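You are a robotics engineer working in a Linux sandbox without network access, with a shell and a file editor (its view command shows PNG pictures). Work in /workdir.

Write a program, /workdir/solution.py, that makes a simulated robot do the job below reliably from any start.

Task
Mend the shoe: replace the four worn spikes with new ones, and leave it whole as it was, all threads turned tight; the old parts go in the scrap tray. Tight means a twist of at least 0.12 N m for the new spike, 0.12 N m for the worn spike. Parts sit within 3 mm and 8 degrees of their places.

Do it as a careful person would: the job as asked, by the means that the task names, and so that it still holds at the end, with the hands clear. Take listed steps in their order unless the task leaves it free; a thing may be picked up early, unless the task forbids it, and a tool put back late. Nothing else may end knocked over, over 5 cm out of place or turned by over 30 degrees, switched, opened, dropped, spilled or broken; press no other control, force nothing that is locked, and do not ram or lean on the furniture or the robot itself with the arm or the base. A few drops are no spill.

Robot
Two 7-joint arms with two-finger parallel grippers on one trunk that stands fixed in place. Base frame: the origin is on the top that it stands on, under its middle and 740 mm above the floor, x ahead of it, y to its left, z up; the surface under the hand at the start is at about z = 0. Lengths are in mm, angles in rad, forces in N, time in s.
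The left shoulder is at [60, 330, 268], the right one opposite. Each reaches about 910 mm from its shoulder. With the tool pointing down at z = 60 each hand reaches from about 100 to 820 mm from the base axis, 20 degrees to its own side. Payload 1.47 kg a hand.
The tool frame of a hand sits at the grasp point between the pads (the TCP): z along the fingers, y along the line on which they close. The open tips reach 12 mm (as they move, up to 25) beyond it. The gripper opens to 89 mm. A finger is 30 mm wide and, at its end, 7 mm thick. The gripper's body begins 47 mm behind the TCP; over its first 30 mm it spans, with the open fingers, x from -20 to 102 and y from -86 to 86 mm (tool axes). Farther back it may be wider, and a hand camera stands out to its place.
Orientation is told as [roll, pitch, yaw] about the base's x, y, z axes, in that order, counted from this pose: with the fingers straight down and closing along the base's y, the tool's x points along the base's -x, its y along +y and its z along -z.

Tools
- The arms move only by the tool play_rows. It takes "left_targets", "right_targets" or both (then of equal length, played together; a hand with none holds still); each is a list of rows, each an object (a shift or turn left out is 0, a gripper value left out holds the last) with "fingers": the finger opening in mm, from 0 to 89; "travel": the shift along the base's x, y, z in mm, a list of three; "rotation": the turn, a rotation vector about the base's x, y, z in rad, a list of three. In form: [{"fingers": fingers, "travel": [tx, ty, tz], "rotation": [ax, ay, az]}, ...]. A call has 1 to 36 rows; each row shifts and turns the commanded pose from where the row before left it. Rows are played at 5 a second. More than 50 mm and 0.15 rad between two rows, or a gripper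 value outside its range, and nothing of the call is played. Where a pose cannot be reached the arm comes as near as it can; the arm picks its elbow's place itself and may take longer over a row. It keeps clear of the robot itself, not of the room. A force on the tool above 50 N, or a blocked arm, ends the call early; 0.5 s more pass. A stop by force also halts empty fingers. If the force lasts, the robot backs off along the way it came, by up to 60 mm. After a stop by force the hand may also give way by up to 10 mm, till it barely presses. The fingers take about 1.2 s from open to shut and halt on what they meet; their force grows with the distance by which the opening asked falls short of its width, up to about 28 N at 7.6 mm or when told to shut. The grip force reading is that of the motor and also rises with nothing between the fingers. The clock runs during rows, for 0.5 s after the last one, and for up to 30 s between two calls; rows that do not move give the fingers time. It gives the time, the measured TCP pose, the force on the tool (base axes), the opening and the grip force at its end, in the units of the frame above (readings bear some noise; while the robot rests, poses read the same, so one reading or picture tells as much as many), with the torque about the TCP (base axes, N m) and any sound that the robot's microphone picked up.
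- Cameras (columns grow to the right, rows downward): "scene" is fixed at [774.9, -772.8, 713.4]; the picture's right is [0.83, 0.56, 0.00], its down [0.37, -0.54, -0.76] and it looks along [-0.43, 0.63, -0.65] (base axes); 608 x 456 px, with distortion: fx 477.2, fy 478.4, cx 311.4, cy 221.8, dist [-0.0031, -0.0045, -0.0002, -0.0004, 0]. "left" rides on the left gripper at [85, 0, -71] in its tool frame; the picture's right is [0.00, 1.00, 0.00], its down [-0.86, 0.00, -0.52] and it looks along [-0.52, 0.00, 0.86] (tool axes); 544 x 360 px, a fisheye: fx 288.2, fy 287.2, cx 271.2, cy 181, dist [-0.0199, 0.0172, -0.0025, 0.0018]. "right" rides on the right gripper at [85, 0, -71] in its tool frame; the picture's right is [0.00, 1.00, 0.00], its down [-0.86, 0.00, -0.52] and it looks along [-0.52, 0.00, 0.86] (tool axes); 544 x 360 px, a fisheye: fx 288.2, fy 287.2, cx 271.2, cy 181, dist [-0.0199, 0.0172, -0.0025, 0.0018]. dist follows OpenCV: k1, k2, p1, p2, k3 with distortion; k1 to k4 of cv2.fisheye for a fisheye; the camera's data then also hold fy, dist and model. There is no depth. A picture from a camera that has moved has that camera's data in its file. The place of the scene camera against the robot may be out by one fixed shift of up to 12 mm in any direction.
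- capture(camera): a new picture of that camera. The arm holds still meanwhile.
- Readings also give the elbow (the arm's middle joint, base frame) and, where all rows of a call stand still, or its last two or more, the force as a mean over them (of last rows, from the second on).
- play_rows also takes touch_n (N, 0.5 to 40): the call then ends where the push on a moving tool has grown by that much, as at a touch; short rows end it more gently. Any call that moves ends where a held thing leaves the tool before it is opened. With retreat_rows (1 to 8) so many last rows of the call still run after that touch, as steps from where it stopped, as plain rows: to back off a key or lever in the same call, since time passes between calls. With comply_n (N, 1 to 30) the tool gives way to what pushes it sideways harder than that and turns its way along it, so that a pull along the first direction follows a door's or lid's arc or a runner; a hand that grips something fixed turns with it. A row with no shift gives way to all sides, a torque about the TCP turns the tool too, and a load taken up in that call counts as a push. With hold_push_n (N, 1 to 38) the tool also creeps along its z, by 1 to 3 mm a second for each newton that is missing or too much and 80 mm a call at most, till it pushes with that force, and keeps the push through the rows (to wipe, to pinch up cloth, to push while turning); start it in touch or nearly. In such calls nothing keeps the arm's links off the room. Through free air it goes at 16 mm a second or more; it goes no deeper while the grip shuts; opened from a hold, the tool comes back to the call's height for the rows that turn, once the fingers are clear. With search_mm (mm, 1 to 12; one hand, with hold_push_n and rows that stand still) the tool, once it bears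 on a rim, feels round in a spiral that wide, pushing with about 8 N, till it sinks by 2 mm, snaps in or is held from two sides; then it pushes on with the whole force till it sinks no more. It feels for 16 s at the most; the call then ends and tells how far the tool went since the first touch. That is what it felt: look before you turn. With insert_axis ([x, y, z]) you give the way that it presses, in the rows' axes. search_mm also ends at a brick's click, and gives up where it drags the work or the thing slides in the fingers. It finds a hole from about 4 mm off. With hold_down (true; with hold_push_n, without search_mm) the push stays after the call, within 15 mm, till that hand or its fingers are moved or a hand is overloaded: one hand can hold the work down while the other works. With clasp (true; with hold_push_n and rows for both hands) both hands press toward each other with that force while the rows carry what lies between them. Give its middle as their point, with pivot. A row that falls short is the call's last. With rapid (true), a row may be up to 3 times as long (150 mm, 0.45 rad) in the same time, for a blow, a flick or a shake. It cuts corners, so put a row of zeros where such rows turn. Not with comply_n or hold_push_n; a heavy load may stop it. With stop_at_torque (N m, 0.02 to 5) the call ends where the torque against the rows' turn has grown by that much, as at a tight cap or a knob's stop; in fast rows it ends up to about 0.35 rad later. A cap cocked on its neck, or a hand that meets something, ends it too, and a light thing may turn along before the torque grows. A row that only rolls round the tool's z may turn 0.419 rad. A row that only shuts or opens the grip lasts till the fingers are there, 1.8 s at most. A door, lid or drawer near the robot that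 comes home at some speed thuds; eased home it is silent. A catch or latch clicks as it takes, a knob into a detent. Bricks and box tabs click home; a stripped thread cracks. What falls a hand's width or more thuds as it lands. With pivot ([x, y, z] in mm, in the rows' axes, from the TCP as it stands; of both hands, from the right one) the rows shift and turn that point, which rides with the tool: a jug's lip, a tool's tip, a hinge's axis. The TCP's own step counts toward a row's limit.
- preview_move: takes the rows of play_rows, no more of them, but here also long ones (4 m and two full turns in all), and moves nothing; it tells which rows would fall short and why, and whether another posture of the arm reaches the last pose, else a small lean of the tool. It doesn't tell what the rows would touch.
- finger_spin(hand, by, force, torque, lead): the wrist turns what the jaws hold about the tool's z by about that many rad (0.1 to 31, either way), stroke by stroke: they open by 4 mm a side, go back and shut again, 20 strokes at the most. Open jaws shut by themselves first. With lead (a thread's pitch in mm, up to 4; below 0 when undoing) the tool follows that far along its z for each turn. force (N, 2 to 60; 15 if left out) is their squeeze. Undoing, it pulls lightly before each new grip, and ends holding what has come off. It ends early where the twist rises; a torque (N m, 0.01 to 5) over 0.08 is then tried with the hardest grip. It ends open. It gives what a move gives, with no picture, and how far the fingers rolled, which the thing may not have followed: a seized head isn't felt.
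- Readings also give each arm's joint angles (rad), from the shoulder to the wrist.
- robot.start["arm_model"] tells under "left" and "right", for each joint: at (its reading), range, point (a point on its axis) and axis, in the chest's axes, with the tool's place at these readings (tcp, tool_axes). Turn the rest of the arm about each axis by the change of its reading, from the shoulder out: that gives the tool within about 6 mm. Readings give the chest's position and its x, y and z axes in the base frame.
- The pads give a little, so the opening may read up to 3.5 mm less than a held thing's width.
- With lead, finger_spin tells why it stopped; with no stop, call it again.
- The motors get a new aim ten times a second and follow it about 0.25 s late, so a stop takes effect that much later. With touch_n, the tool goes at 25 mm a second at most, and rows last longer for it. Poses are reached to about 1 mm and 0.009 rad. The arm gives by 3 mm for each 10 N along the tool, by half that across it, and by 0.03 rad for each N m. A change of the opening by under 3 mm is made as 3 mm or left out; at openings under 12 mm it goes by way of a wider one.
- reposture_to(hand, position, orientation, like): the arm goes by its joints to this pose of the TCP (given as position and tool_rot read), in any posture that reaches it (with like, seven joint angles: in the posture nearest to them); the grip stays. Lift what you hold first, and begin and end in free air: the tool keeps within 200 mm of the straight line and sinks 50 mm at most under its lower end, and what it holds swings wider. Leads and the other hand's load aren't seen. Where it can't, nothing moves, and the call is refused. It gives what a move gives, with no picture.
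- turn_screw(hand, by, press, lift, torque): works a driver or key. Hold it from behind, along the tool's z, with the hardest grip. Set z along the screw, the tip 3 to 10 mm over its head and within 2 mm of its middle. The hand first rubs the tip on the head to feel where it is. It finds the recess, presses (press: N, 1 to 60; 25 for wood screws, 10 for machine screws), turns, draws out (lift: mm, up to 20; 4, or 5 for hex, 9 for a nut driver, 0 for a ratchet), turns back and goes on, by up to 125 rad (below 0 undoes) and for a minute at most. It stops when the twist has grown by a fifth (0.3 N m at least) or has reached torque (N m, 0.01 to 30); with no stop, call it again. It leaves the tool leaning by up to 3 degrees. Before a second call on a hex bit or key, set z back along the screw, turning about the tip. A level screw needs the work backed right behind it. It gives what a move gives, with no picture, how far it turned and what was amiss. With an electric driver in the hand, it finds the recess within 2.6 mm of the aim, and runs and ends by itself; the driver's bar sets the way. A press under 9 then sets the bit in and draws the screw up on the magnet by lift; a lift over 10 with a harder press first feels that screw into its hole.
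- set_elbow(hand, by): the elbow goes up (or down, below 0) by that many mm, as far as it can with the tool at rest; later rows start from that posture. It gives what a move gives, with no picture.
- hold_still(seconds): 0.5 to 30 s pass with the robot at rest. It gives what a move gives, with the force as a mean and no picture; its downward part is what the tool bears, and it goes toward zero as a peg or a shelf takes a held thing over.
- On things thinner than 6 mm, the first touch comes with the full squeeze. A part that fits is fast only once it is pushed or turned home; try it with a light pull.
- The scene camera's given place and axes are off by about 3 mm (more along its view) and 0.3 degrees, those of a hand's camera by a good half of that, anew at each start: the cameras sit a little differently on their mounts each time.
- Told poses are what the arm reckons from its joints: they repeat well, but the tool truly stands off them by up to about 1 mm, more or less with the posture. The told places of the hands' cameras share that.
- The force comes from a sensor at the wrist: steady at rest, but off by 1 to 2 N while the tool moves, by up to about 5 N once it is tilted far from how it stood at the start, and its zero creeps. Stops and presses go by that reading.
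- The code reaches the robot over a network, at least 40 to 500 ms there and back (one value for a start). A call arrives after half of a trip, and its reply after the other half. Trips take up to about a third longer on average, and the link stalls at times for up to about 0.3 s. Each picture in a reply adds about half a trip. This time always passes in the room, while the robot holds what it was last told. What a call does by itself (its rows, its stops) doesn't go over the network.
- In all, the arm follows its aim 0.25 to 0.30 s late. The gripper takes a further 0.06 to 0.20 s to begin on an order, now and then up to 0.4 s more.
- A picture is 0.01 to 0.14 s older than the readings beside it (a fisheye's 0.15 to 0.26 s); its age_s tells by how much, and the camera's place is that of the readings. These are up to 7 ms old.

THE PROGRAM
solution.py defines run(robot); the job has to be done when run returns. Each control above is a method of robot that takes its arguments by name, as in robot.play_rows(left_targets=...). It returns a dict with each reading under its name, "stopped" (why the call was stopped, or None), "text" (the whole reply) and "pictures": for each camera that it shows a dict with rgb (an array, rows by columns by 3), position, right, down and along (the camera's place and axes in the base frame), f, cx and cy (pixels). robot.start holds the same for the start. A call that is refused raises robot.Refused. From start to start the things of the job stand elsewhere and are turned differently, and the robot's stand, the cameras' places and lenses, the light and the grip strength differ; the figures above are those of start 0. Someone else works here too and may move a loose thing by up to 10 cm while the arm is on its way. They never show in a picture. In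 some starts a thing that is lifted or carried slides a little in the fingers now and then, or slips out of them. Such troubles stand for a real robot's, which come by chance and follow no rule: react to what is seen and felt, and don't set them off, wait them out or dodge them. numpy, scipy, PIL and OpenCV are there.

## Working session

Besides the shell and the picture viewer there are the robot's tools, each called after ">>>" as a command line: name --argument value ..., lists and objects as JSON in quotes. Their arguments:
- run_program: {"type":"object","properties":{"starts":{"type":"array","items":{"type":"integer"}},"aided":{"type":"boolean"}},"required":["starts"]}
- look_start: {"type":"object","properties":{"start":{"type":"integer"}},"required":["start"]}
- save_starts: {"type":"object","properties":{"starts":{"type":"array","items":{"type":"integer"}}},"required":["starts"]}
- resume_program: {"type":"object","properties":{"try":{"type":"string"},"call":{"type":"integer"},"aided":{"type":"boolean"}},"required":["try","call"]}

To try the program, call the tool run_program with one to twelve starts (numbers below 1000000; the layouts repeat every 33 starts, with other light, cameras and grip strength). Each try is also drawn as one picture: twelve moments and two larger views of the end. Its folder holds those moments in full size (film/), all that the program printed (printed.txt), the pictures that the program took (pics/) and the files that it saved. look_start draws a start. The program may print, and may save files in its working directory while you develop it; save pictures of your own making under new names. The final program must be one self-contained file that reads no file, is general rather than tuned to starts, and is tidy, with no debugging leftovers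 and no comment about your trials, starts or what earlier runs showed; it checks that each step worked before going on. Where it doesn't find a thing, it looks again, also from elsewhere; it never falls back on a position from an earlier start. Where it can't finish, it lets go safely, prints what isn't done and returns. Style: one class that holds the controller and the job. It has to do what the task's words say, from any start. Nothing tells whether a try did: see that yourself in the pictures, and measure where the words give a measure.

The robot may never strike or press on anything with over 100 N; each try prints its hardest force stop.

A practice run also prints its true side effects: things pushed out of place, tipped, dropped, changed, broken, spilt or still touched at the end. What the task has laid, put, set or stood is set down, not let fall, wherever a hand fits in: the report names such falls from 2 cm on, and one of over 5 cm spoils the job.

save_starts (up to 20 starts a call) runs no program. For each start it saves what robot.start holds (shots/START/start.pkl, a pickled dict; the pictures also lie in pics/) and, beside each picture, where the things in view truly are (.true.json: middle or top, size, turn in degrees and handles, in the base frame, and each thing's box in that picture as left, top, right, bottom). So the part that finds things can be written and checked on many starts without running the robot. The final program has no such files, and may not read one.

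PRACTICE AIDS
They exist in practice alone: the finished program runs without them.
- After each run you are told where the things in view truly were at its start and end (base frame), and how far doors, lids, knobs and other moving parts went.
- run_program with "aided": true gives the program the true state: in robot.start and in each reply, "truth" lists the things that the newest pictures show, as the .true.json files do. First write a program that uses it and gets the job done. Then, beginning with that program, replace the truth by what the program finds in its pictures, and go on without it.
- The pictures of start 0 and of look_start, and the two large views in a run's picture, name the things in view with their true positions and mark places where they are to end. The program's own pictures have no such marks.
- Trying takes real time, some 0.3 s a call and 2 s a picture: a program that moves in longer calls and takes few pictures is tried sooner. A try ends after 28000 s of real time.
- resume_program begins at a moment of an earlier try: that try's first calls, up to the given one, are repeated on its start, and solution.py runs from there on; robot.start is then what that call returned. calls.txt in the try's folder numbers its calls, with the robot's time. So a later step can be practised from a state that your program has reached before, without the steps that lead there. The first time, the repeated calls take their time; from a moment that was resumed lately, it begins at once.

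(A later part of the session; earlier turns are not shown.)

>>> run_program --starts '[100,103,107,110,112,114,119,120,121,125,127,131]'

```text
start 100: the program ran to its end; ended at 768 s after 375 calls; force stops 0; side effects: none; picture: runs/023_start100/film.png
truly, at the start (base frame, mm): new spike middle [556.0, -417.0, 7.0], turned 179.0 degrees; new spike middle [434.0, -142.0, 7.0], turned 98.0 degrees; new spike middle [274.0, -108.0, 141.0], turned -45.0 degrees; new spike middle [271.0, -184.0, 141.0], turned -45.0 degrees; new spike middle [262.0, -281.0, 7.0], turned 147.0 degrees; new spike middle [346.0, -251.0, 141.0], turned -45.0 degrees; new spike middle [382.0, -215.0, 141.0], turned -45.0 degrees; new spike middle [462.0, -452.0, 7.0], turned 29.0 degrees; worn spike middle [219.0, -98.0, 140.0], turned -45.0 degrees; worn spike middle [232.0, -150.0, 140.0], turned -45.0 degrees; worn spike middle [311.0, -144.0, 140.0], turned -45.0 degrees; worn spike middle [399.0, -268.0, 140.0], turned -45.0 degrees; scrap top [173.0, -63.0, 4.0], turned -177.0 degrees; spike block middle [491.0, -364.0, 8.0], turned -45.0 degrees; scrap tray middle [173.0, -63.0, 15.0], turned -177.0 degrees
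truly, at the end (base frame, mm): new spike middle [219.0, -98.0, 141.0], turned -98.0 degrees; new spike middle [311.0, -144.0, 141.0], turned 114.0 degrees; new spike middle [274.0, -108.0, 141.0], turned -45.0 degrees; new spike middle [271.0, -184.0, 141.0], turned -45.0 degrees; new spike middle [399.0, -268.0, 141.0], turned 136.0 degrees; new spike middle [346.0, -251.0, 141.0], turned -45.0 degrees; new spike middle [382.0, -215.0, 141.0], turned -45.0 degrees; new spike middle [232.0, -150.0, 141.0], turned 83.0 degrees; worn spike middle [214.0, -48.0, 11.0], turned -41.0 degrees
Getting ready.
Unscrewing the worn spike in socket 1.
Laying worn spike 1 in the tray.
Fetching a new spike for socket 1.
Starting a new spike in socket 1.
Fetching a new spike for socket 1.
Starting a new spike in socket 1.
Unscrewing the worn spike in socket 5.
Laying worn spike 2 in the tray.
Fetching a new spike for socket 5.
Starting a new spike in socket 5.
Unscrewing the worn spike in socket 6.
Laying worn spike 3 in the tray.
Fetching a new spike for socket 6.
Starting a new spike in socket 6.
Finding worn spike 3.
Unscrewing the worn spike in socket 8.
Laying worn spike 4 in the tray.
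Fetching a new spike for socket 8.
Starting a new spike in socket 8.
Checking the work.
Done: 4 spikes replaced and tight, the worn ones are in the tray.

start 103: the program ran to its end; ended at 690 s after 353 calls; force stops 0; side effects: none; picture: runs/023_start103/film.png
truly, at the start (base frame, mm): new spike middle [455.0, -233.0, 7.0], turned 47.0 degrees; new spike middle [317.0, -366.0, 7.0], turned -12.0 degrees; new spike middle [238.0, -144.0, 141.0], turned -45.0 degrees; new spike middle [236.0, -219.0, 141.0], turned -45.0 degrees; new spike middle [349.0, -458.0, 7.0], turned -100.0 degrees; new spike middle [310.0, -286.0, 141.0], turned -45.0 degrees; new spike middle [346.0, -250.0, 141.0], turned -45.0 degrees; new spike middle [545.0, -473.0, 7.0], turned -151.0 degrees; worn spike middle [184.0, -133.0, 140.0], turned -45.0 degrees; worn spike middle [197.0, -185.0, 140.0], turned -45.0 degrees; worn spike middle [276.0, -180.0, 140.0], turned -45.0 degrees; worn spike middle [364.0, -303.0, 140.0], turned -45.0 degrees; scrap top [112.0, -109.0, 4.0], turned 44.0 degrees; spike block middle [456.0, -400.0, 8.0], turned -45.0 degrees; scrap tray middle [112.0, -109.0, 15.0], turned 44.0 degrees
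truly, at the end (base frame, mm): new spike middle [364.0, -303.0, 141.0], turned 71.0 degrees; new spike middle [184.0, -133.0, 141.0], turned 101.0 degrees; new spike middle [238.0, -144.0, 141.0], turned -45.0 degrees; new spike middle [236.0, -219.0, 141.0], turned -45.0 degrees; new spike middle [197.0, -185.0, 141.0], turned -34.0 degrees; new spike middle [310.0, -286.0, 141.0], turned -45.0 degrees; new spike middle [346.0, -250.0, 141.0], turned -45.0 degrees; new spike middle [276.0, -180.0, 141.0], turned -108.0 degrees; worn spike middle [137.0, -110.0, 10.0], turned -33.0 degrees; worn spike middle [124.0, -145.0, 10.0], turned -87.0 degrees; worn spike middle [88.0, -111.0, 10.0], turned 16.0 degrees; worn spike middle [128.0, -72.0, 10.0], turned -49.0 degrees; scrap top [112.0, -109.0, 4.0], turned 44.0 degrees; toe guards carton middle [276.0, 389.0, 28.0], turned -47.0 degrees; heel grips carton middle [163.0, 488.0, 28.0], turned -39.0 degrees; scrap tray middle [112.0, -109.0, 15.0], turned 44.0 degrees
Getting ready.
Unscrewing the worn spike in socket 1.
Laying worn spike 1 in the tray.
Fetching a new spike for socket 1.
Starting a new spike in socket 1.
Unscrewing the worn spike in socket 5.
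Laying worn spike 2 in the tray.
Fetching a new spike for socket 5.
Starting a new spike in socket 5.
Unscrewing the worn spike in socket 6.
Laying worn spike 3 in the tray.
Fetching a new spike for socket 6.
Starting a new spike in socket 6.
Unscrewing the worn spike in socket 8.
Laying worn spike 4 in the tray.
Fetching a new spike for socket 8.
Starting a new spike in socket 8.
Fetching a new spike for socket 8.
Starting a new spike in socket 8.
Checking the work.
Done: 4 spikes replaced and tight, the worn ones are in the tray.

start 107: the program ran to its end; ended at 843 s after 392 calls; force stops 0; side effects: none; picture: runs/023_start107/film.png
truly, at the start (base frame, mm): new spike middle [351.0, -76.0, 7.0], turned 118.0 degrees; new spike middle [380.0, -368.0, 7.0], turned 16.0 degrees; new spike middle [274.0, -108.0, 141.0], turned -45.0 degrees; new spike middle [272.0, -184.0, 141.0], turned -45.0 degrees; new spike middle [571.0, -139.0, 7.0], turned -136.0 degrees; new spike middle [346.0, -251.0, 141.0], turned -45.0 degrees; new spike middle [382.0, -215.0, 141.0], turned -45.0 degrees; new spike middle [263.0, -238.0, 7.0], turned -165.0 degrees; worn spike middle [219.0, -98.0, 140.0], turned -45.0 degrees; worn spike middle [232.0, -150.0, 140.0], turned -45.0 degrees; worn spike middle [311.0, -144.0, 140.0], turned -45.0 degrees; worn spike middle [400.0, -268.0, 140.0], turned -45.0 degrees; scrap top [172.0, -47.0, 4.0], turned 17.0 degrees; scrap tray middle [172.0, -47.0, 15.0], turned 17.0 degrees; spike block middle [524.0, -220.0, 8.0], turned -76.0 degrees
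truly, at the end (base frame, mm): new spike middle [400.0, -268.0, 141.0], turned 113.0 degrees; new spike middle [311.0, -144.0, 141.0], turned 84.0 degrees; new spike middle [274.0, -108.0, 141.0], turned -45.0 degrees; new spike middle [272.0, -184.0, 141.0], turned -45.0 degrees; new spike middle [219.0, -98.0, 141.0], turned -22.0 degrees; new spike middle [346.0, -251.0, 141.0], turned -45.0 degrees; new spike middle [382.0, -215.0, 141.0], turned -45.0 degrees; new spike middle [232.0, -150.0, 141.0], turned -151.0 degrees; worn spike middle [148.0, -20.0, 10.0], turned 153.0 degrees; worn spike middle [165.0, -84.0, 10.0], turned 45.0 degrees; worn spike middle [135.0, -58.0, 10.0], turned -120.0 degrees
Getting ready.
Unscrewing the worn spike in socket 1.
Laying worn spike 1 in the tray.
Fetching a new spike for socket 1.
Starting a new spike in socket 1.
Fetching a new spike for socket 1.
Starting a new spike in socket 1.
Unscrewing the worn spike in socket 5.
Laying worn spike 2 in the tray.
Fetching a new spike for socket 5.
Fetching a new spike for socket 5.
Starting a new spike in socket 5.
Unscrewing the worn spike in socket 6.
Laying worn spike 3 in the tray.
Fetching a new spike for socket 6.
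Starting a new spike in socket 6.
Fetching a new spike for socket 6.
Starting a new spike in socket 6.
Unscrewing the worn spike in socket 8.
Laying worn spike 4 in the tray.
Fetching a new spike for socket 8.
Starting a new spike in socket 8.
Checking the work.
Done: 4 spikes replaced and tight, the worn ones are in the tray.

start 110: the program ran to its end; ended at 843 s after 393 calls; force stops 0; side effects: none; picture: runs/023_start110/film.png
truly, at the start (base frame, mm): new spike middle [437.0, -441.0, 7.0], turned 170.0 degrees; new spike middle [616.0, -384.0, 7.0], turned 137.0 degrees; new spike middle [274.0, -108.0, 141.0], turned -45.0 degrees; new spike middle [271.0, -184.0, 141.0], turned -45.0 degrees; new spike middle [484.0, -487.0, 7.0], turned -127.0 degrees; new spike middle [346.0, -251.0, 141.0], turned -45.0 degrees; new spike middle [382.0, -215.0, 141.0], turned -45.0 degrees; new spike middle [303.0, -371.0, 7.0], turned 132.0 degrees; worn spike middle [219.0, -98.0, 140.0], turned -45.0 degrees; worn spike middle [232.0, -150.0, 140.0], turned -45.0 degrees; worn spike middle [311.0, -144.0, 140.0], turned -45.0 degrees; worn spike middle [399.0, -268.0, 140.0], turned -45.0 degrees; scrap top [175.0, -71.0, 4.0], turned -65.0 degrees; spike block middle [369.0, -407.0, 8.0], turned -43.0 degrees; scrap tray middle [175.0, -71.0, 15.0], turned -65.0 degrees
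truly, at the end (base frame, mm): new spike middle [232.0, -150.0, 141.0], turned -111.0 degrees; new spike middle [219.0, -98.0, 141.0], turned -126.0 degrees; new spike middle [274.0, -108.0, 141.0], turned -45.0 degrees; new spike middle [271.0, -184.0, 141.0], turned -45.0 degrees; new spike middle [311.0, -144.0, 141.0], turned -21.0 degrees; new spike middle [346.0, -251.0, 141.0], turned -45.0 degrees; new spike middle [382.0, -215.0, 141.0], turned -45.0 degrees; new spike middle [399.0, -268.0, 141.0], turned -116.0 degrees; worn spike middle [177.0, -70.0, 11.0], turned -76.0 degrees; worn spike middle [132.0, -52.0, 10.0], turned 180.0 degrees; worn spike middle [144.0, -89.0, 10.0], turned -179.0 degrees; worn spike middle [158.0, -39.0, 10.0], turned -90.0 degrees; scrap top [175.0, -71.0, 4.0], turned -65.0 degrees; mug middle [-134.0, 672.0, 48.0], turned -5.0 degrees; parts block middle [-615.0, 757.0, 7.0], turned -45.0 degrees; face insert middle [-622.0, 820.0, 13.0], turned -45.0 degrees
Getting ready.
Unscrewing the worn spike in socket 1.
Laying worn spike 1 in the tray.
Fetching a new spike for socket 1.
Starting a new spike in socket 1.
Fetching a new spike for socket 1.
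Starting a new spike in socket 1.
Unscrewing the worn spike in socket 5.
Laying worn spike 2 in the tray.
Fetching a new spike for socket 5.
Starting a new spike in socket 5.
Unscrewing the worn spike in socket 6.
Laying worn spike 3 in the tray.
Fetching a new spike for socket 6.
Starting a new spike in socket 6.
Fetching a new spike for socket 6.
Starting a new spike in socket 6.
Unscrewing the worn spike in socket 8.
Laying worn spike 4 in the tray.
Fetching a new spike for socket 8.
Starting a new spike in socket 8.
Checking the work.
Done: 4 spikes replaced and tight, the worn ones are in the tray.

start 112: the program ran to its end; ended at 717 s after 357 calls; force stops 0; side effects: none; picture: runs/023_start112/film.png
truly, at the start (base frame, mm): new spike middle [144.0, 78.0, 7.0], turned -168.0 degrees; new spike middle [262.0, -73.0, 7.0], turned 4.0 degrees; new spike middle [267.0, 380.0, 141.0], turned -90.0 degrees; new spike middle [212.0, 328.0, 141.0], turned -90.0 degrees; new spike middle [123.0, 0.0, 7.0], turned -100.0 degrees; new spike middle [217.0, 228.0, 141.0], turned -90.0 degrees; new spike middle [268.0, 228.0, 141.0], turned -90.0 degrees; new spike middle [302.0, 161.0, 7.0], turned -84.0 degrees; worn spike middle [236.0, 426.0, 140.0], turned -90.0 degrees; worn spike middle [208.0, 380.0, 140.0], turned -90.0 degrees; worn spike middle [268.0, 328.0, 140.0], turned -90.0 degrees; worn spike middle [243.0, 178.0, 140.0], turned -90.0 degrees; scrap top [224.0, 520.0, 4.0], turned -88.0 degrees; scrap tray middle [224.0, 520.0, 15.0], turned -88.0 degrees; spike block middle [314.0, 85.0, 8.0], turned -88.0 degrees
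truly, at the end (base frame, mm): new spike middle [243.0, 178.0, 141.0], turned -146.0 degrees; new spike middle [208.0, 380.0, 141.0], turned 131.0 degrees; new spike middle [267.0, 380.0, 141.0], turned -90.0 degrees; new spike middle [212.0, 328.0, 141.0], turned -90.0 degrees; new spike middle [268.0, 328.0, 141.0], turned 10.0 degrees; new spike middle [217.0, 228.0, 141.0], turned -90.0 degrees; new spike middle [268.0, 228.0, 141.0], turned -90.0 degrees; new spike middle [236.0, 426.0, 141.0], turned -38.0 degrees; worn spike middle [191.0, 555.0, 10.0], turned 91.0 degrees; worn spike middle [239.0, 576.0, 10.0], turned -104.0 degrees; worn spike middle [208.0, 481.0, 10.0], turned -146.0 degrees; worn spike middle [224.0, 534.0, 10.0], turned -180.0 degrees; scrap top [224.0, 520.0, 4.0], turned -88.0 degrees; duct tape middle [640.0, -250.0, 24.0], turned -90.0 degrees
Getting ready.
Unscrewing the worn spike in socket 1.
Laying worn spike 1 in the tray.
Fetching a new spike for socket 1.
Fetching a new spike for socket 1.
Starting a new spike in socket 1.
Unscrewing the worn spike in socket 5.
Laying worn spike 2 in the tray.
Fetching a new spike for socket 5.
Starting a new spike in socket 5.
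Fetching a new spike for socket 5.
Starting a new spike in socket 5.
Unscrewing the worn spike in socket 6.
Laying worn spike 3 in the tray.
Fetching a new spike for socket 6.
Starting a new spike in socket 6.
Unscrewing the worn spike in socket 8.
Laying worn spike 4 in the tray.
Fetching a new spike for socket 8.
Starting a new spike in socket 8.
Checking the work.
Done: 4 spikes replaced and tight, the worn ones are in the tray.

start 114: the program ran to its end; ended at 859 s after 425 calls; force stops 0; side effects: none; picture: runs/023_start114/film.png
truly, at the start (base frame, mm): new spike middle [185.0, -172.0, 7.0], turned -50.0 degrees; new spike middle [235.0, -223.0, 7.0], turned 152.0 degrees; new spike middle [274.0, -108.0, 141.0], turned -45.0 degrees; new spike middle [272.0, -184.0, 141.0], turned -45.0 degrees; new spike middle [503.0, -295.0, 7.0], turned 75.0 degrees; new spike middle [346.0, -251.0, 141.0], turned -45.0 degrees; new spike middle [382.0, -215.0, 141.0], turned -45.0 degrees; new spike middle [413.0, -187.0, 7.0], turned -157.0 degrees; worn spike middle [219.0, -98.0, 140.0], turned -45.0 degrees; worn spike middle [232.0, -150.0, 140.0], turned -45.0 degrees; worn spike middle [311.0, -144.0, 140.0], turned -45.0 degrees; worn spike middle [400.0, -268.0, 140.0], turned -45.0 degrees; scrap top [187.0, -21.0, 4.0], turned 45.0 degrees; scrap tray middle [187.0, -21.0, 15.0], turned 45.0 degrees; spike block middle [462.0, -357.0, 8.0], turned -11.0 degrees
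truly, at the end (base frame, mm): new spike middle [400.0, -268.0, 141.0], turned 18.0 degrees; new spike middle [311.0, -144.0, 141.0], turned -136.0 degrees; new spike middle [274.0, -108.0, 141.0], turned -45.0 degrees; new spike middle [272.0, -184.0, 141.0], turned -45.0 degrees; new spike middle [219.0, -98.0, 141.0], turned 159.0 degrees; new spike middle [346.0, -251.0, 141.0], turned -45.0 degrees; new spike middle [382.0, -215.0, 141.0], turned -45.0 degrees; new spike middle [232.0, -150.0, 141.0], turned 64.0 degrees; worn spike middle [162.0, 3.0, 10.0], turned 15.0 degrees; worn spike middle [226.0, -30.0, 10.0], turned 94.0 degrees; worn spike middle [163.0, -47.0, 10.0], turned -14.0 degrees; worn spike middle [214.0, 26.0, 11.0], turned 46.0 degrees; scrap top [188.0, -21.0, 4.0], turned 45.0 degrees
Getting ready.
Unscrewing the worn spike in socket 1.
Laying worn spike 1 in the tray.
Fetching a new spike for socket 1.
Starting a new spike in socket 1.
Fetching a new spike for socket 1.
Starting a new spike in socket 1.
Unscrewing the worn spike in socket 5.
Laying worn spike 2 in the tray.
Fetching a new spike for socket 5.
Fetching a new spike for socket 5.
Starting a new spike in socket 5.
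Unscrewing the worn spike in socket 6.
Laying worn spike 3 in the tray.
Fetching a new spike for socket 6.
Starting a new spike in socket 6.
Fetching a new spike for socket 6.
Starting a new spike in socket 6.
Unscrewing the worn spike in socket 8.
Laying worn spike 4 in the tray.
Fetching a new spike for socket 8.
Starting a new spike in socket 8.
Fetching a new spike for socket 8.
Starting a new spike in socket 8.
Checking the work.
Done: 4 spikes replaced and tight, the worn ones are in the tray.

start 119: the program ran to its end; ended at 855 s after 407 calls; force stops 0; side effects: none; picture: runs/023_start119/film.png
truly, at the start (base frame, mm): new spike middle [230.0, 62.0, 7.0], turned 5.0 degrees; new spike middle [-38.0, 165.0, 7.0], turned -151.0 degrees; new spike middle [387.0, 292.0, 141.0], turned -135.0 degrees; new spike middle [311.0, 294.0, 141.0], turned -135.0 degrees; new spike middle [301.0, 134.0, 7.0], turned 175.0 degrees; new spike middle [244.0, 220.0, 141.0], turned -135.0 degrees; new spike middle [280.0, 184.0, 141.0], turned -135.0 degrees; new spike middle [374.0, 223.0, 7.0], turned -175.0 degrees; worn spike middle [397.0, 347.0, 140.0], turned -135.0 degrees; worn spike middle [345.0, 334.0, 140.0], turned -135.0 degrees; worn spike middle [351.0, 255.0, 140.0], turned -135.0 degrees; worn spike middle [227.0, 166.0, 140.0], turned -135.0 degrees; scrap top [502.0, 446.0, 4.0], turned -135.0 degrees; scrap tray middle [502.0, 446.0, 15.0], turned -135.0 degrees
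truly, at the end (base frame, mm): new spike middle [345.0, 334.0, 141.0], turned 88.0 degrees; new spike middle [397.0, 347.0, 141.0], turned 116.0 degrees; new spike middle [387.0, 292.0, 141.0], turned -135.0 degrees; new spike middle [311.0, 294.0, 141.0], turned -135.0 degrees; new spike middle [351.0, 255.0, 141.0], turned -163.0 degrees; new spike middle [244.0, 220.0, 141.0], turned -135.0 degrees; new spike middle [280.0, 184.0, 141.0], turned -135.0 degrees; new spike middle [227.0, 166.0, 141.0], turned -49.0 degrees; worn spike middle [501.0, 395.0, 10.0], turned 177.0 degrees; worn spike middle [506.0, 493.0, 11.0], turned -164.0 degrees; worn spike middle [552.0, 448.0, 10.0], turned -153.0 degrees; worn spike middle [504.0, 444.0, 10.0], turned 105.0 degrees; scrap top [503.0, 446.0, 4.0], turned -135.0 degrees
Getting ready.
Unscrewing the worn spike in socket 1.
Laying worn spike 1 in the tray.
Fetching a new spike for socket 1.
Starting a new spike in socket 1.
Fetching a new spike for socket 1.
Starting a new spike in socket 1.
Unscrewing the worn spike in socket 5.
Laying worn spike 2 in the tray.
Fetching a new spike for socket 5.
Starting a new spike in socket 5.
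Fetching a new spike for socket 5.
Starting a new spike in socket 5.
Unscrewing the worn spike in socket 6.
Laying worn spike 3 in the tray.
Fetching a new spike for socket 6.
Starting a new spike in socket 6.
Unscrewing the worn spike in socket 8.
Laying worn spike 4 in the tray.
Fetching a new spike for socket 8.
Starting a new spike in socket 8.
Fetching a new spike for socket 8.
Starting a new spike in socket 8.
Fetching a new spike for socket 8.
Starting a new spike in socket 8.
Fetching a new spike for socket 8.
Starting a new spike in socket 8.
Checking the work.
Done: 4 spikes replaced and tight, the worn ones are in the tray.

start 120: the program ran to its end; ended at 633 s after 339 calls; force stops 0; side effects: none; picture: runs/023_start120/film.png
truly, at the start (base frame, mm): new spike middle [449.0, -173.0, 7.0], turned 28.0 degrees; new spike middle [534.0, -451.0, 7.0], turned 6.0 degrees; new spike middle [274.0, -108.0, 141.0], turned -45.0 degrees; new spike middle [271.0, -184.0, 141.0], turned -45.0 degrees; new spike middle [494.0, -480.0, 7.0], turned -64.0 degrees; new spike middle [346.0, -251.0, 141.0], turned -45.0 degrees; new spike middle [382.0, -215.0, 141.0], turned -45.0 degrees; new spike middle [422.0, -463.0, 7.0], turned -143.0 degrees; worn spike middle [219.0, -98.0, 140.0], turned -45.0 degrees; worn spike middle [232.0, -150.0, 140.0], turned -45.0 degrees; worn spike middle [311.0, -144.0, 140.0], turned -45.0 degrees; worn spike middle [399.0, -268.0, 140.0], turned -45.0 degrees; scrap top [194.0, -53.0, 4.0], turned 22.0 degrees; scrap tray middle [194.0, -53.0, 15.0], turned 22.0 degrees; spike block middle [491.0, -364.0, 8.0], turned -45.0 degrees
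truly, at the end (base frame, mm): new spike middle [399.0, -268.0, 141.0], turned 32.0 degrees; new spike middle [219.0, -98.0, 141.0], turned 105.0 degrees; new spike middle [274.0, -108.0, 141.0], turned -45.0 degrees; new spike middle [271.0, -184.0, 141.0], turned -45.0 degrees; new spike middle [232.0, -150.0, 141.0], turned 110.0 degrees; new spike middle [346.0, -251.0, 141.0], turned -45.0 degrees; new spike middle [382.0, -215.0, 141.0], turned -45.0 degrees; new spike middle [311.0, -144.0, 141.0], turned 15.0 degrees; worn spike middle [171.0, -79.0, 10.0], turned -45.0 degrees
Getting ready.
Unscrewing the worn spike in socket 1.
Laying worn spike 1 in the tray.
Fetching a new spike for socket 1.
Starting a new spike in socket 1.
Unscrewing the worn spike in socket 5.
Laying worn spike 2 in the tray.
Fetching a new spike for socket 5.
Starting a new spike in socket 5.
Unscrewing the worn spike in socket 6.
Laying worn spike 3 in the tray.
Fetching a new spike for socket 6.
Starting a new spike in socket 6.
Unscrewing the worn spike in socket 8.
Laying worn spike 4 in the tray.
Fetching a new spike for socket 8.
Starting a new spike in socket 8.
Checking the work.
Done: 4 spikes replaced and tight, the worn ones are in the tray.

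start 121: the program ran to its end; ended at 1586 s after 640 calls; force stops 0; side effects: none; picture: runs/023_start121/film.png
truly, at the start (base frame, mm): new spike middle [89.0, -163.0, 7.0], turned -53.0 degrees; new spike middle [217.0, 130.0, 141.0], turned -90.0 degrees; new spike middle [162.0, 78.0, 141.0], turned -90.0 degrees; new spike middle [69.0, 122.0, 7.0], turned 14.0 degrees; new spike middle [167.0, -22.0, 141.0], turned -90.0 degrees; new spike middle [218.0, -22.0, 141.0], turned -90.0 degrees; new spike middle [272.0, -314.0, 11.0], turned -50.0 degrees; worn spike middle [186.0, 176.0, 140.0], turned -90.0 degrees; worn spike middle [158.0, 130.0, 140.0], turned -90.0 degrees; worn spike middle [218.0, 78.0, 140.0], turned -90.0 degrees; worn spike middle [193.0, -72.0, 140.0], turned -90.0 degrees; scrap top [218.0, 247.0, 4.0], turned 38.0 degrees; scrap tray middle [218.0, 247.0, 15.0], turned 38.0 degrees
truly, at the end (base frame, mm): new spike middle [62.0, -25.0, 7.0], turned 74.0 degrees; new spike middle [209.0, 78.0, 150.0], turned 17.0 degrees; new spike middle [217.0, 130.0, 141.0], turned -90.0 degrees; new spike middle [162.0, 78.0, 141.0], turned -90.0 degrees; new spike middle [193.0, -72.0, 141.0], turned -40.0 degrees; new spike middle [167.0, -22.0, 141.0], turned -90.0 degrees; new spike middle [218.0, -22.0, 141.0], turned -90.0 degrees; new spike middle [158.0, 130.0, 141.0], turned 129.0 degrees; worn spike middle [211.0, 287.0, 10.0], turned 102.0 degrees; worn spike middle [226.0, 232.0, 10.0], turned 105.0 degrees; worn spike middle [189.0, 251.0, 10.0], turned -85.0 degrees; worn spike middle [248.0, 274.0, 10.0], turned -114.0 degrees; scrap top [218.0, 248.0, 4.0], turned 38.0 degrees
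Getting ready.
Unscrewing the worn spike in socket 1.
Laying worn spike 1 in the tray.
Fetching a new spike for socket 1.
Starting a new spike in socket 1.
Unscrewing the worn spike in socket 5.
Laying worn spike 2 in the tray.
Fetching a new spike for socket 5.
Fetching a new spike for socket 5.
Starting a new spike in socket 5.
Fetching a new spike for socket 5.
Starting a new spike in socket 5.
  That failed: the fingers didn't close on a spike's rim.
Tightening the spike in socket 5.
  That failed: the fingers didn't close on a spike's rim.
Tightening the spike in socket 5.
  That failed: the fingers didn't close on a spike's rim.
Tightening the spike in socket 5.
  That failed: the fingers didn't close on a spike's rim.
Tightening the spike in socket 5.
  That failed: the fingers didn't close on a spike's rim.
Unscrewing the worn spike in socket 6.
Laying worn spike 3 in the tray.
Fetching a new spike for socket 6.
Fetching a new spike for socket 6.
Fetching a new spike for socket 6.
  That failed: the arm fell short.
Fetching a new spike for socket 6.
Starting a new spike in socket 6.
Fetching a new spike for socket 6.
Starting a new spike in socket 6.
Unscrewing the worn spike in socket 8.
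Laying worn spike 4 in the tray.
Fetching a new spike for socket 8.
  That failed: the arm fell short.
Fetching a new spike for socket 8.
  That failed: the arm fell short.
Fetching a new spike for socket 8.
  That failed: the arm fell short.
Fetching a new spike for socket 8.
  That failed: the arm fell short.
Fetching a new spike for socket 8.
  That failed: the arm fell short.
Fetching a new spike for socket 8.
  That failed: the arm fell short.
Fetching a new spike for socket 8.
  That failed: the arm fell short.
Fetching a new spike for socket 8.
  That failed: the arm fell short.
Fetching a new spike for socket 8.
  That failed: the arm fell short.
Fetching a new spike for socket 8.
  That failed: the arm fell short.
Fetching a new spike for socket 8.
  That failed: the arm fell short.
Fetching a new spike for socket 8.
  That failed: the arm fell short.
Fetching a new spike for socket 8.
  That failed: the arm fell short.
Fetching a new spike for socket 8.
  That failed: the arm fell short.
Fetching a new spike for socket 8.
  That failed: the arm fell short.
Fetching a new spike for socket 8.
  That failed: the arm fell short.
Checking the work.
Not done: socket 8 is empty; socket 5 holds a spike that isn't tight.

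start 125: the program ran to its end; ended at 898 s after 395 calls; force stops 0; side effects: none; picture: runs/023_start125/film.png
truly, at the start (base frame, mm): new spike middle [73.0, -184.0, 7.0], turned 81.0 degrees; new spike middle [296.0, -250.0, 7.0], turned 30.0 degrees; new spike middle [217.0, 30.0, 141.0], turned -90.0 degrees; new spike middle [162.0, -22.0, 141.0], turned -90.0 degrees; new spike middle [275.0, -361.0, 7.0], turned 172.0 degrees; new spike middle [167.0, -122.0, 141.0], turned -90.0 degrees; new spike middle [218.0, -122.0, 141.0], turned -90.0 degrees; new spike middle [148.0, -209.0, 7.0], turned 98.0 degrees; worn spike middle [186.0, 76.0, 140.0], turned -90.0 degrees; worn spike middle [158.0, 30.0, 140.0], turned -90.0 degrees; worn spike middle [218.0, -22.0, 140.0], turned -90.0 degrees; worn spike middle [193.0, -172.0, 140.0], turned -90.0 degrees; scrap top [188.0, 165.0, 4.0], turned -132.0 degrees; scrap tray middle [188.0, 165.0, 15.0], turned -132.0 degrees; spike block middle [190.0, -305.0, 8.0], turned -90.0 degrees
truly, at the end (base frame, mm): new spike middle [193.0, -172.0, 141.0], turned 150.0 degrees; new spike middle [218.0, -22.0, 141.0], turned 38.0 degrees; new spike middle [217.0, 30.0, 141.0], turned -90.0 degrees; new spike middle [162.0, -22.0, 141.0], turned -90.0 degrees; new spike middle [158.0, 30.0, 141.0], turned -165.0 degrees; new spike middle [167.0, -122.0, 141.0], turned -90.0 degrees; new spike middle [218.0, -122.0, 141.0], turned -90.0 degrees; new spike middle [186.0, 76.0, 141.0], turned 96.0 degrees; worn spike middle [139.0, 161.0, 10.0], turned -60.0 degrees; worn spike middle [198.0, 154.0, 10.0], turned 152.0 degrees; worn spike middle [172.0, 202.0, 10.0], turned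 -33.0 degrees; worn spike middle [225.0, 185.0, 10.0], turned 150.0 degrees; scrap top [188.0, 165.0, 4.0], turned -132.0 degrees
Getting ready.
Unscrewing the worn spike in socket 1.
Laying worn spike 1 in the tray.
Fetching a new spike for socket 1.
Starting a new spike in socket 1.
Unscrewing the worn spike in socket 5.
Laying worn spike 2 in the tray.
Fetching a new spike for socket 5.
Fetching a new spike for socket 5.
Starting a new spike in socket 5.
Unscrewing the worn spike in socket 6.
Laying worn spike 3 in the tray.
Fetching a new spike for socket 6.
Starting a new spike in socket 6.
Fetching a new spike for socket 6.
Starting a new spike in socket 6.
Unscrewing the worn spike in socket 8.
Laying worn spike 4 in the tray.
Fetching a new spike for socket 8.
Starting a new spike in socket 8.
Checking the work.
Done: 4 spikes replaced and tight, the worn ones are in the tray.

start 127: the program ran to its end; ended at 694 s after 360 calls; force stops 0; side effects: none; picture: runs/023_start127/film.png
truly, at the start (base frame, mm): new spike middle [169.0, 80.0, 7.0], turned 171.0 degrees; new spike middle [120.0, -97.0, 7.0], turned -124.0 degrees; new spike middle [387.0, 221.0, 141.0], turned -135.0 degrees; new spike middle [311.0, 223.0, 141.0], turned -135.0 degrees; new spike middle [383.0, -21.0, 7.0], turned -22.0 degrees; new spike middle [244.0, 149.0, 141.0], turned -135.0 degrees; new spike middle [280.0, 113.0, 141.0], turned -135.0 degrees; new spike middle [81.0, 116.0, 7.0], turned -157.0 degrees; worn spike middle [397.0, 276.0, 140.0], turned -135.0 degrees; worn spike middle [345.0, 263.0, 140.0], turned -135.0 degrees; worn spike middle [351.0, 184.0, 140.0], turned -135.0 degrees; worn spike middle [227.0, 95.0, 140.0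], turned -135.0 degrees; scrap top [478.0, 300.0, 4.0], turned -17.0 degrees; spike block middle [290.0, -10.0, 8.0], turned -134.0 degrees; scrap tray middle [478.0, 300.0, 15.0], turned -17.0 degrees
truly, at the end (base frame, mm): new spike middle [351.0, 184.0, 141.0], turned -120.0 degrees; new spike middle [397.0, 276.0, 141.0], turned -9.0 degrees; new spike middle [387.0, 221.0, 141.0], turned -135.0 degrees; new spike middle [311.0, 223.0, 141.0], turned -135.0 degrees; new spike middle [227.0, 95.0, 141.0], turned -77.0 degrees; new spike middle [244.0, 149.0, 141.0], turned -135.0 degrees; new spike middle [280.0, 113.0, 141.0], turned -135.0 degrees; new spike middle [345.0, 263.0, 141.0], turned -180.0 degrees; worn spike middle [453.0, 285.0, 10.0], turned -76.0 degrees; worn spike middle [488.0, 256.0, 10.0], turned 61.0 degrees; worn spike middle [449.0, 328.0, 10.0], turned -148.0 degrees; worn spike middle [498.0, 308.0, 10.0], turned -46.0 degrees; scrap top [478.0, 300.0, 4.0], turned -17.0 degrees
Getting ready.
Unscrewing the worn spike in socket 1.
Laying worn spike 1 in the tray.
Fetching a new spike for socket 1.
Starting a new spike in socket 1.
Unscrewing the worn spike in socket 5.
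Laying worn spike 2 in the tray.
Fetching a new spike for socket 5.
Starting a new spike in socket 5.
Fetching a new spike for socket 5.
Starting a new spike in socket 5.
Unscrewing the worn spike in socket 6.
Laying worn spike 3 in the tray.
Fetching a new spike for socket 6.
Starting a new spike in socket 6.
Unscrewing the worn spike in socket 8.
Laying worn spike 4 in the tray.
Fetching a new spike for socket 8.
Starting a new spike in socket 8.
Checking the work.
Done: 4 spikes replaced and tight, the worn ones are in the tray.

start 131: the program ran to its end; ended at 682 s after 332 calls; force stops 0; side effects: none; picture: runs/023_start131/film.png
truly, at the start (base frame, mm): new spike middle [527.0, -330.0, 7.0], turned 46.0 degrees; new spike middle [550.0, -581.0, 7.0], turned -79.0 degrees; new spike middle [309.0, -214.0, 141.0], turned -45.0 degrees; new spike middle [307.0, -290.0, 141.0], turned -45.0 degrees; new spike middle [405.0, -183.0, 7.0], turned 123.0 degrees; new spike middle [381.0, -357.0, 141.0], turned -45.0 degrees; new spike middle [417.0, -321.0, 141.0], turned -45.0 degrees; new spike middle [600.0, -393.0, 7.0], turned -93.0 degrees; worn spike middle [255.0, -204.0, 140.0], turned -45.0 degrees; worn spike middle [267.0, -256.0, 140.0], turned -45.0 degrees; worn spike middle [346.0, -250.0, 140.0], turned -45.0 degrees; worn spike middle [435.0, -374.0, 140.0], turned -45.0 degrees; scrap top [216.0, -178.0, 4.0], turned -82.0 degrees; scrap tray middle [216.0, -178.0, 15.0], turned -82.0 degrees
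truly, at the end (base frame, mm): new spike middle [346.0, -250.0, 141.0], turned 100.0 degrees; new spike middle [255.0, -204.0, 141.0], turned -18.0 degrees; new spike middle [309.0, -214.0, 141.0], turned -45.0 degrees; new spike middle [307.0, -290.0, 141.0], turned -45.0 degrees; new spike middle [435.0, -374.0, 141.0], turned 146.0 degrees; new spike middle [381.0, -357.0, 141.0], turned -45.0 degrees; new spike middle [417.0, -321.0, 141.0], turned -45.0 degrees; new spike middle [267.0, -256.0, 141.0], turned -54.0 degrees; worn spike middle [238.0, -159.0, 11.0], turned -100.0 degrees; worn spike middle [219.0, -178.0, 10.0], turned -109.0 degrees; worn spike middle [242.0, -135.0, 11.0], turned -12.0 degrees; worn spike middle [195.0, -144.0, 10.0], turned 15.0 degrees; scrap top [216.0, -178.0, 4.0], turned -82.0 degrees
Getting ready.
Unscrewing the worn spike in socket 1.
Laying worn spike 1 in the tray.
Fetching a new spike for socket 1.
Starting a new spike in socket 1.
Unscrewing the worn spike in socket 5.
Laying worn spike 2 in the tray.
Fetching a new spike for socket 5.
Starting a new spike in socket 5.
Unscrewing the worn spike in socket 6.
Laying worn spike 3 in the tray.
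Fetching a new spike for socket 6.
Starting a new spike in socket 6.
Unscrewing the worn spike in socket 8.
Laying worn spike 4 in the tray.
Fetching a new spike for socket 8.
Starting a new spike in socket 8.
Checking the work.
Done: 4 spikes replaced and tight, the worn ones are in the tray.
```

View /workdir/runs/023_start121/film.png

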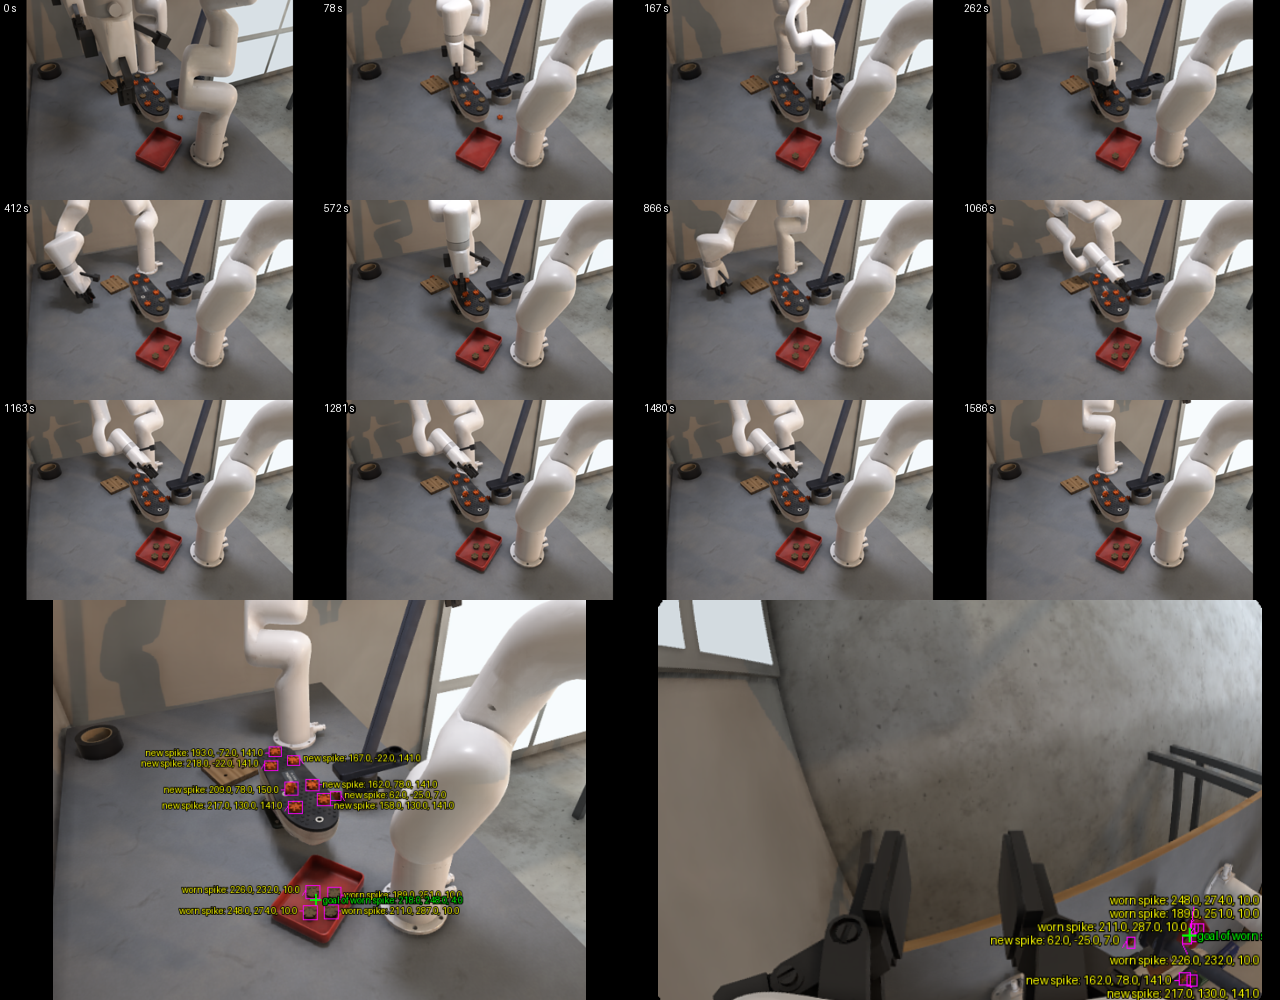

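```bash
cd /workdir; ls runs/023_start121 runs/023_start121/pics | head -100; head -30 runs/023_start121/calls.txt | cut -c1-250
```

```text
runs/023_start121:
calls.txt
film
film.png
pics
printed.txt
solution.py

runs/023_start121/pics:
000_left.json
000_left.png
000_right.json
000_right.png
000_scene.json
000_scene.png
015_right.json
015_right.png
018_right.json
018_right.png
020_right.json
020_right.png
023_right.json
023_right.png
060_right.json
060_right.png
068_right.json
068_right.png
072_right.json
072_right.png
078_right.json
078_right.png
085_right.json
085_right.png
091_right.json
091_right.png
126_right.json
126_right.png
151_right.json
151_right.png
158_right.json
158_right.png
161_right.json
161_right.png
186_right.json
186_right.png
191_right.json
191_right.png
197_right.json
197_right.png
210_right.json
210_right.png
213_right.json
213_right.png
219_right.json
219_right.png
222_right.json
222_right.png
244_scene.json
244_scene.png
245_right.json
245_right.png
247_right.json
247_right.png
254_scene.json
254_scene.png
255_right.json
255_right.png
257_right.json
257_right.png
264_scene.json
264_scene.png
265_right.json
265_right.png
267_right.json
267_right.png
274_scene.json
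274_scene.png
275_right.json
275_right.png
277_right.json
277_right.png
284_scene.json
284_scene.png
285_right.json
285_right.png
287_right.json
287_right.png
310_right.json
310_right.png
317_right.json
317_right.png
320_right.json
320_right.png
354_right.json
354_right.png
371_right.json
371_right.png
381_scene.json
381_scene.png
382_right.json
1 2.5 s play_rows
2 4.9 s reposture_to
3 7.7 s reposture_to
4 9.6 s play_rows
5 18.4 s reposture_to
6 21.4 s reposture_to
7 23.2 s reposture_to
8 44.8 s reposture_to
9 47.5 s reposture_to
10 50.2 s reposture_to
11 50.9 s capture
12 57.1 s reposture_to
13 57.8 s capture
14 61.1 s reposture_to
15 61.7 s capture
16 65.3 s reposture_to
17 66.0 s capture
18 69.3 s play_rows
19 72.4 s play_rows
20 73.5 s play_rows
21 75.2 s play_rows
22 78.4 s play_rows
23 79.9 s play_rows
24 81.6 s play_rows
25 84.0 s play_rows
26 85.7 s play_rows
27 88.8 s play_rows
28 90.3 s play_rows
29 92.0 s play_rows
30 94.3 s play_rows
```

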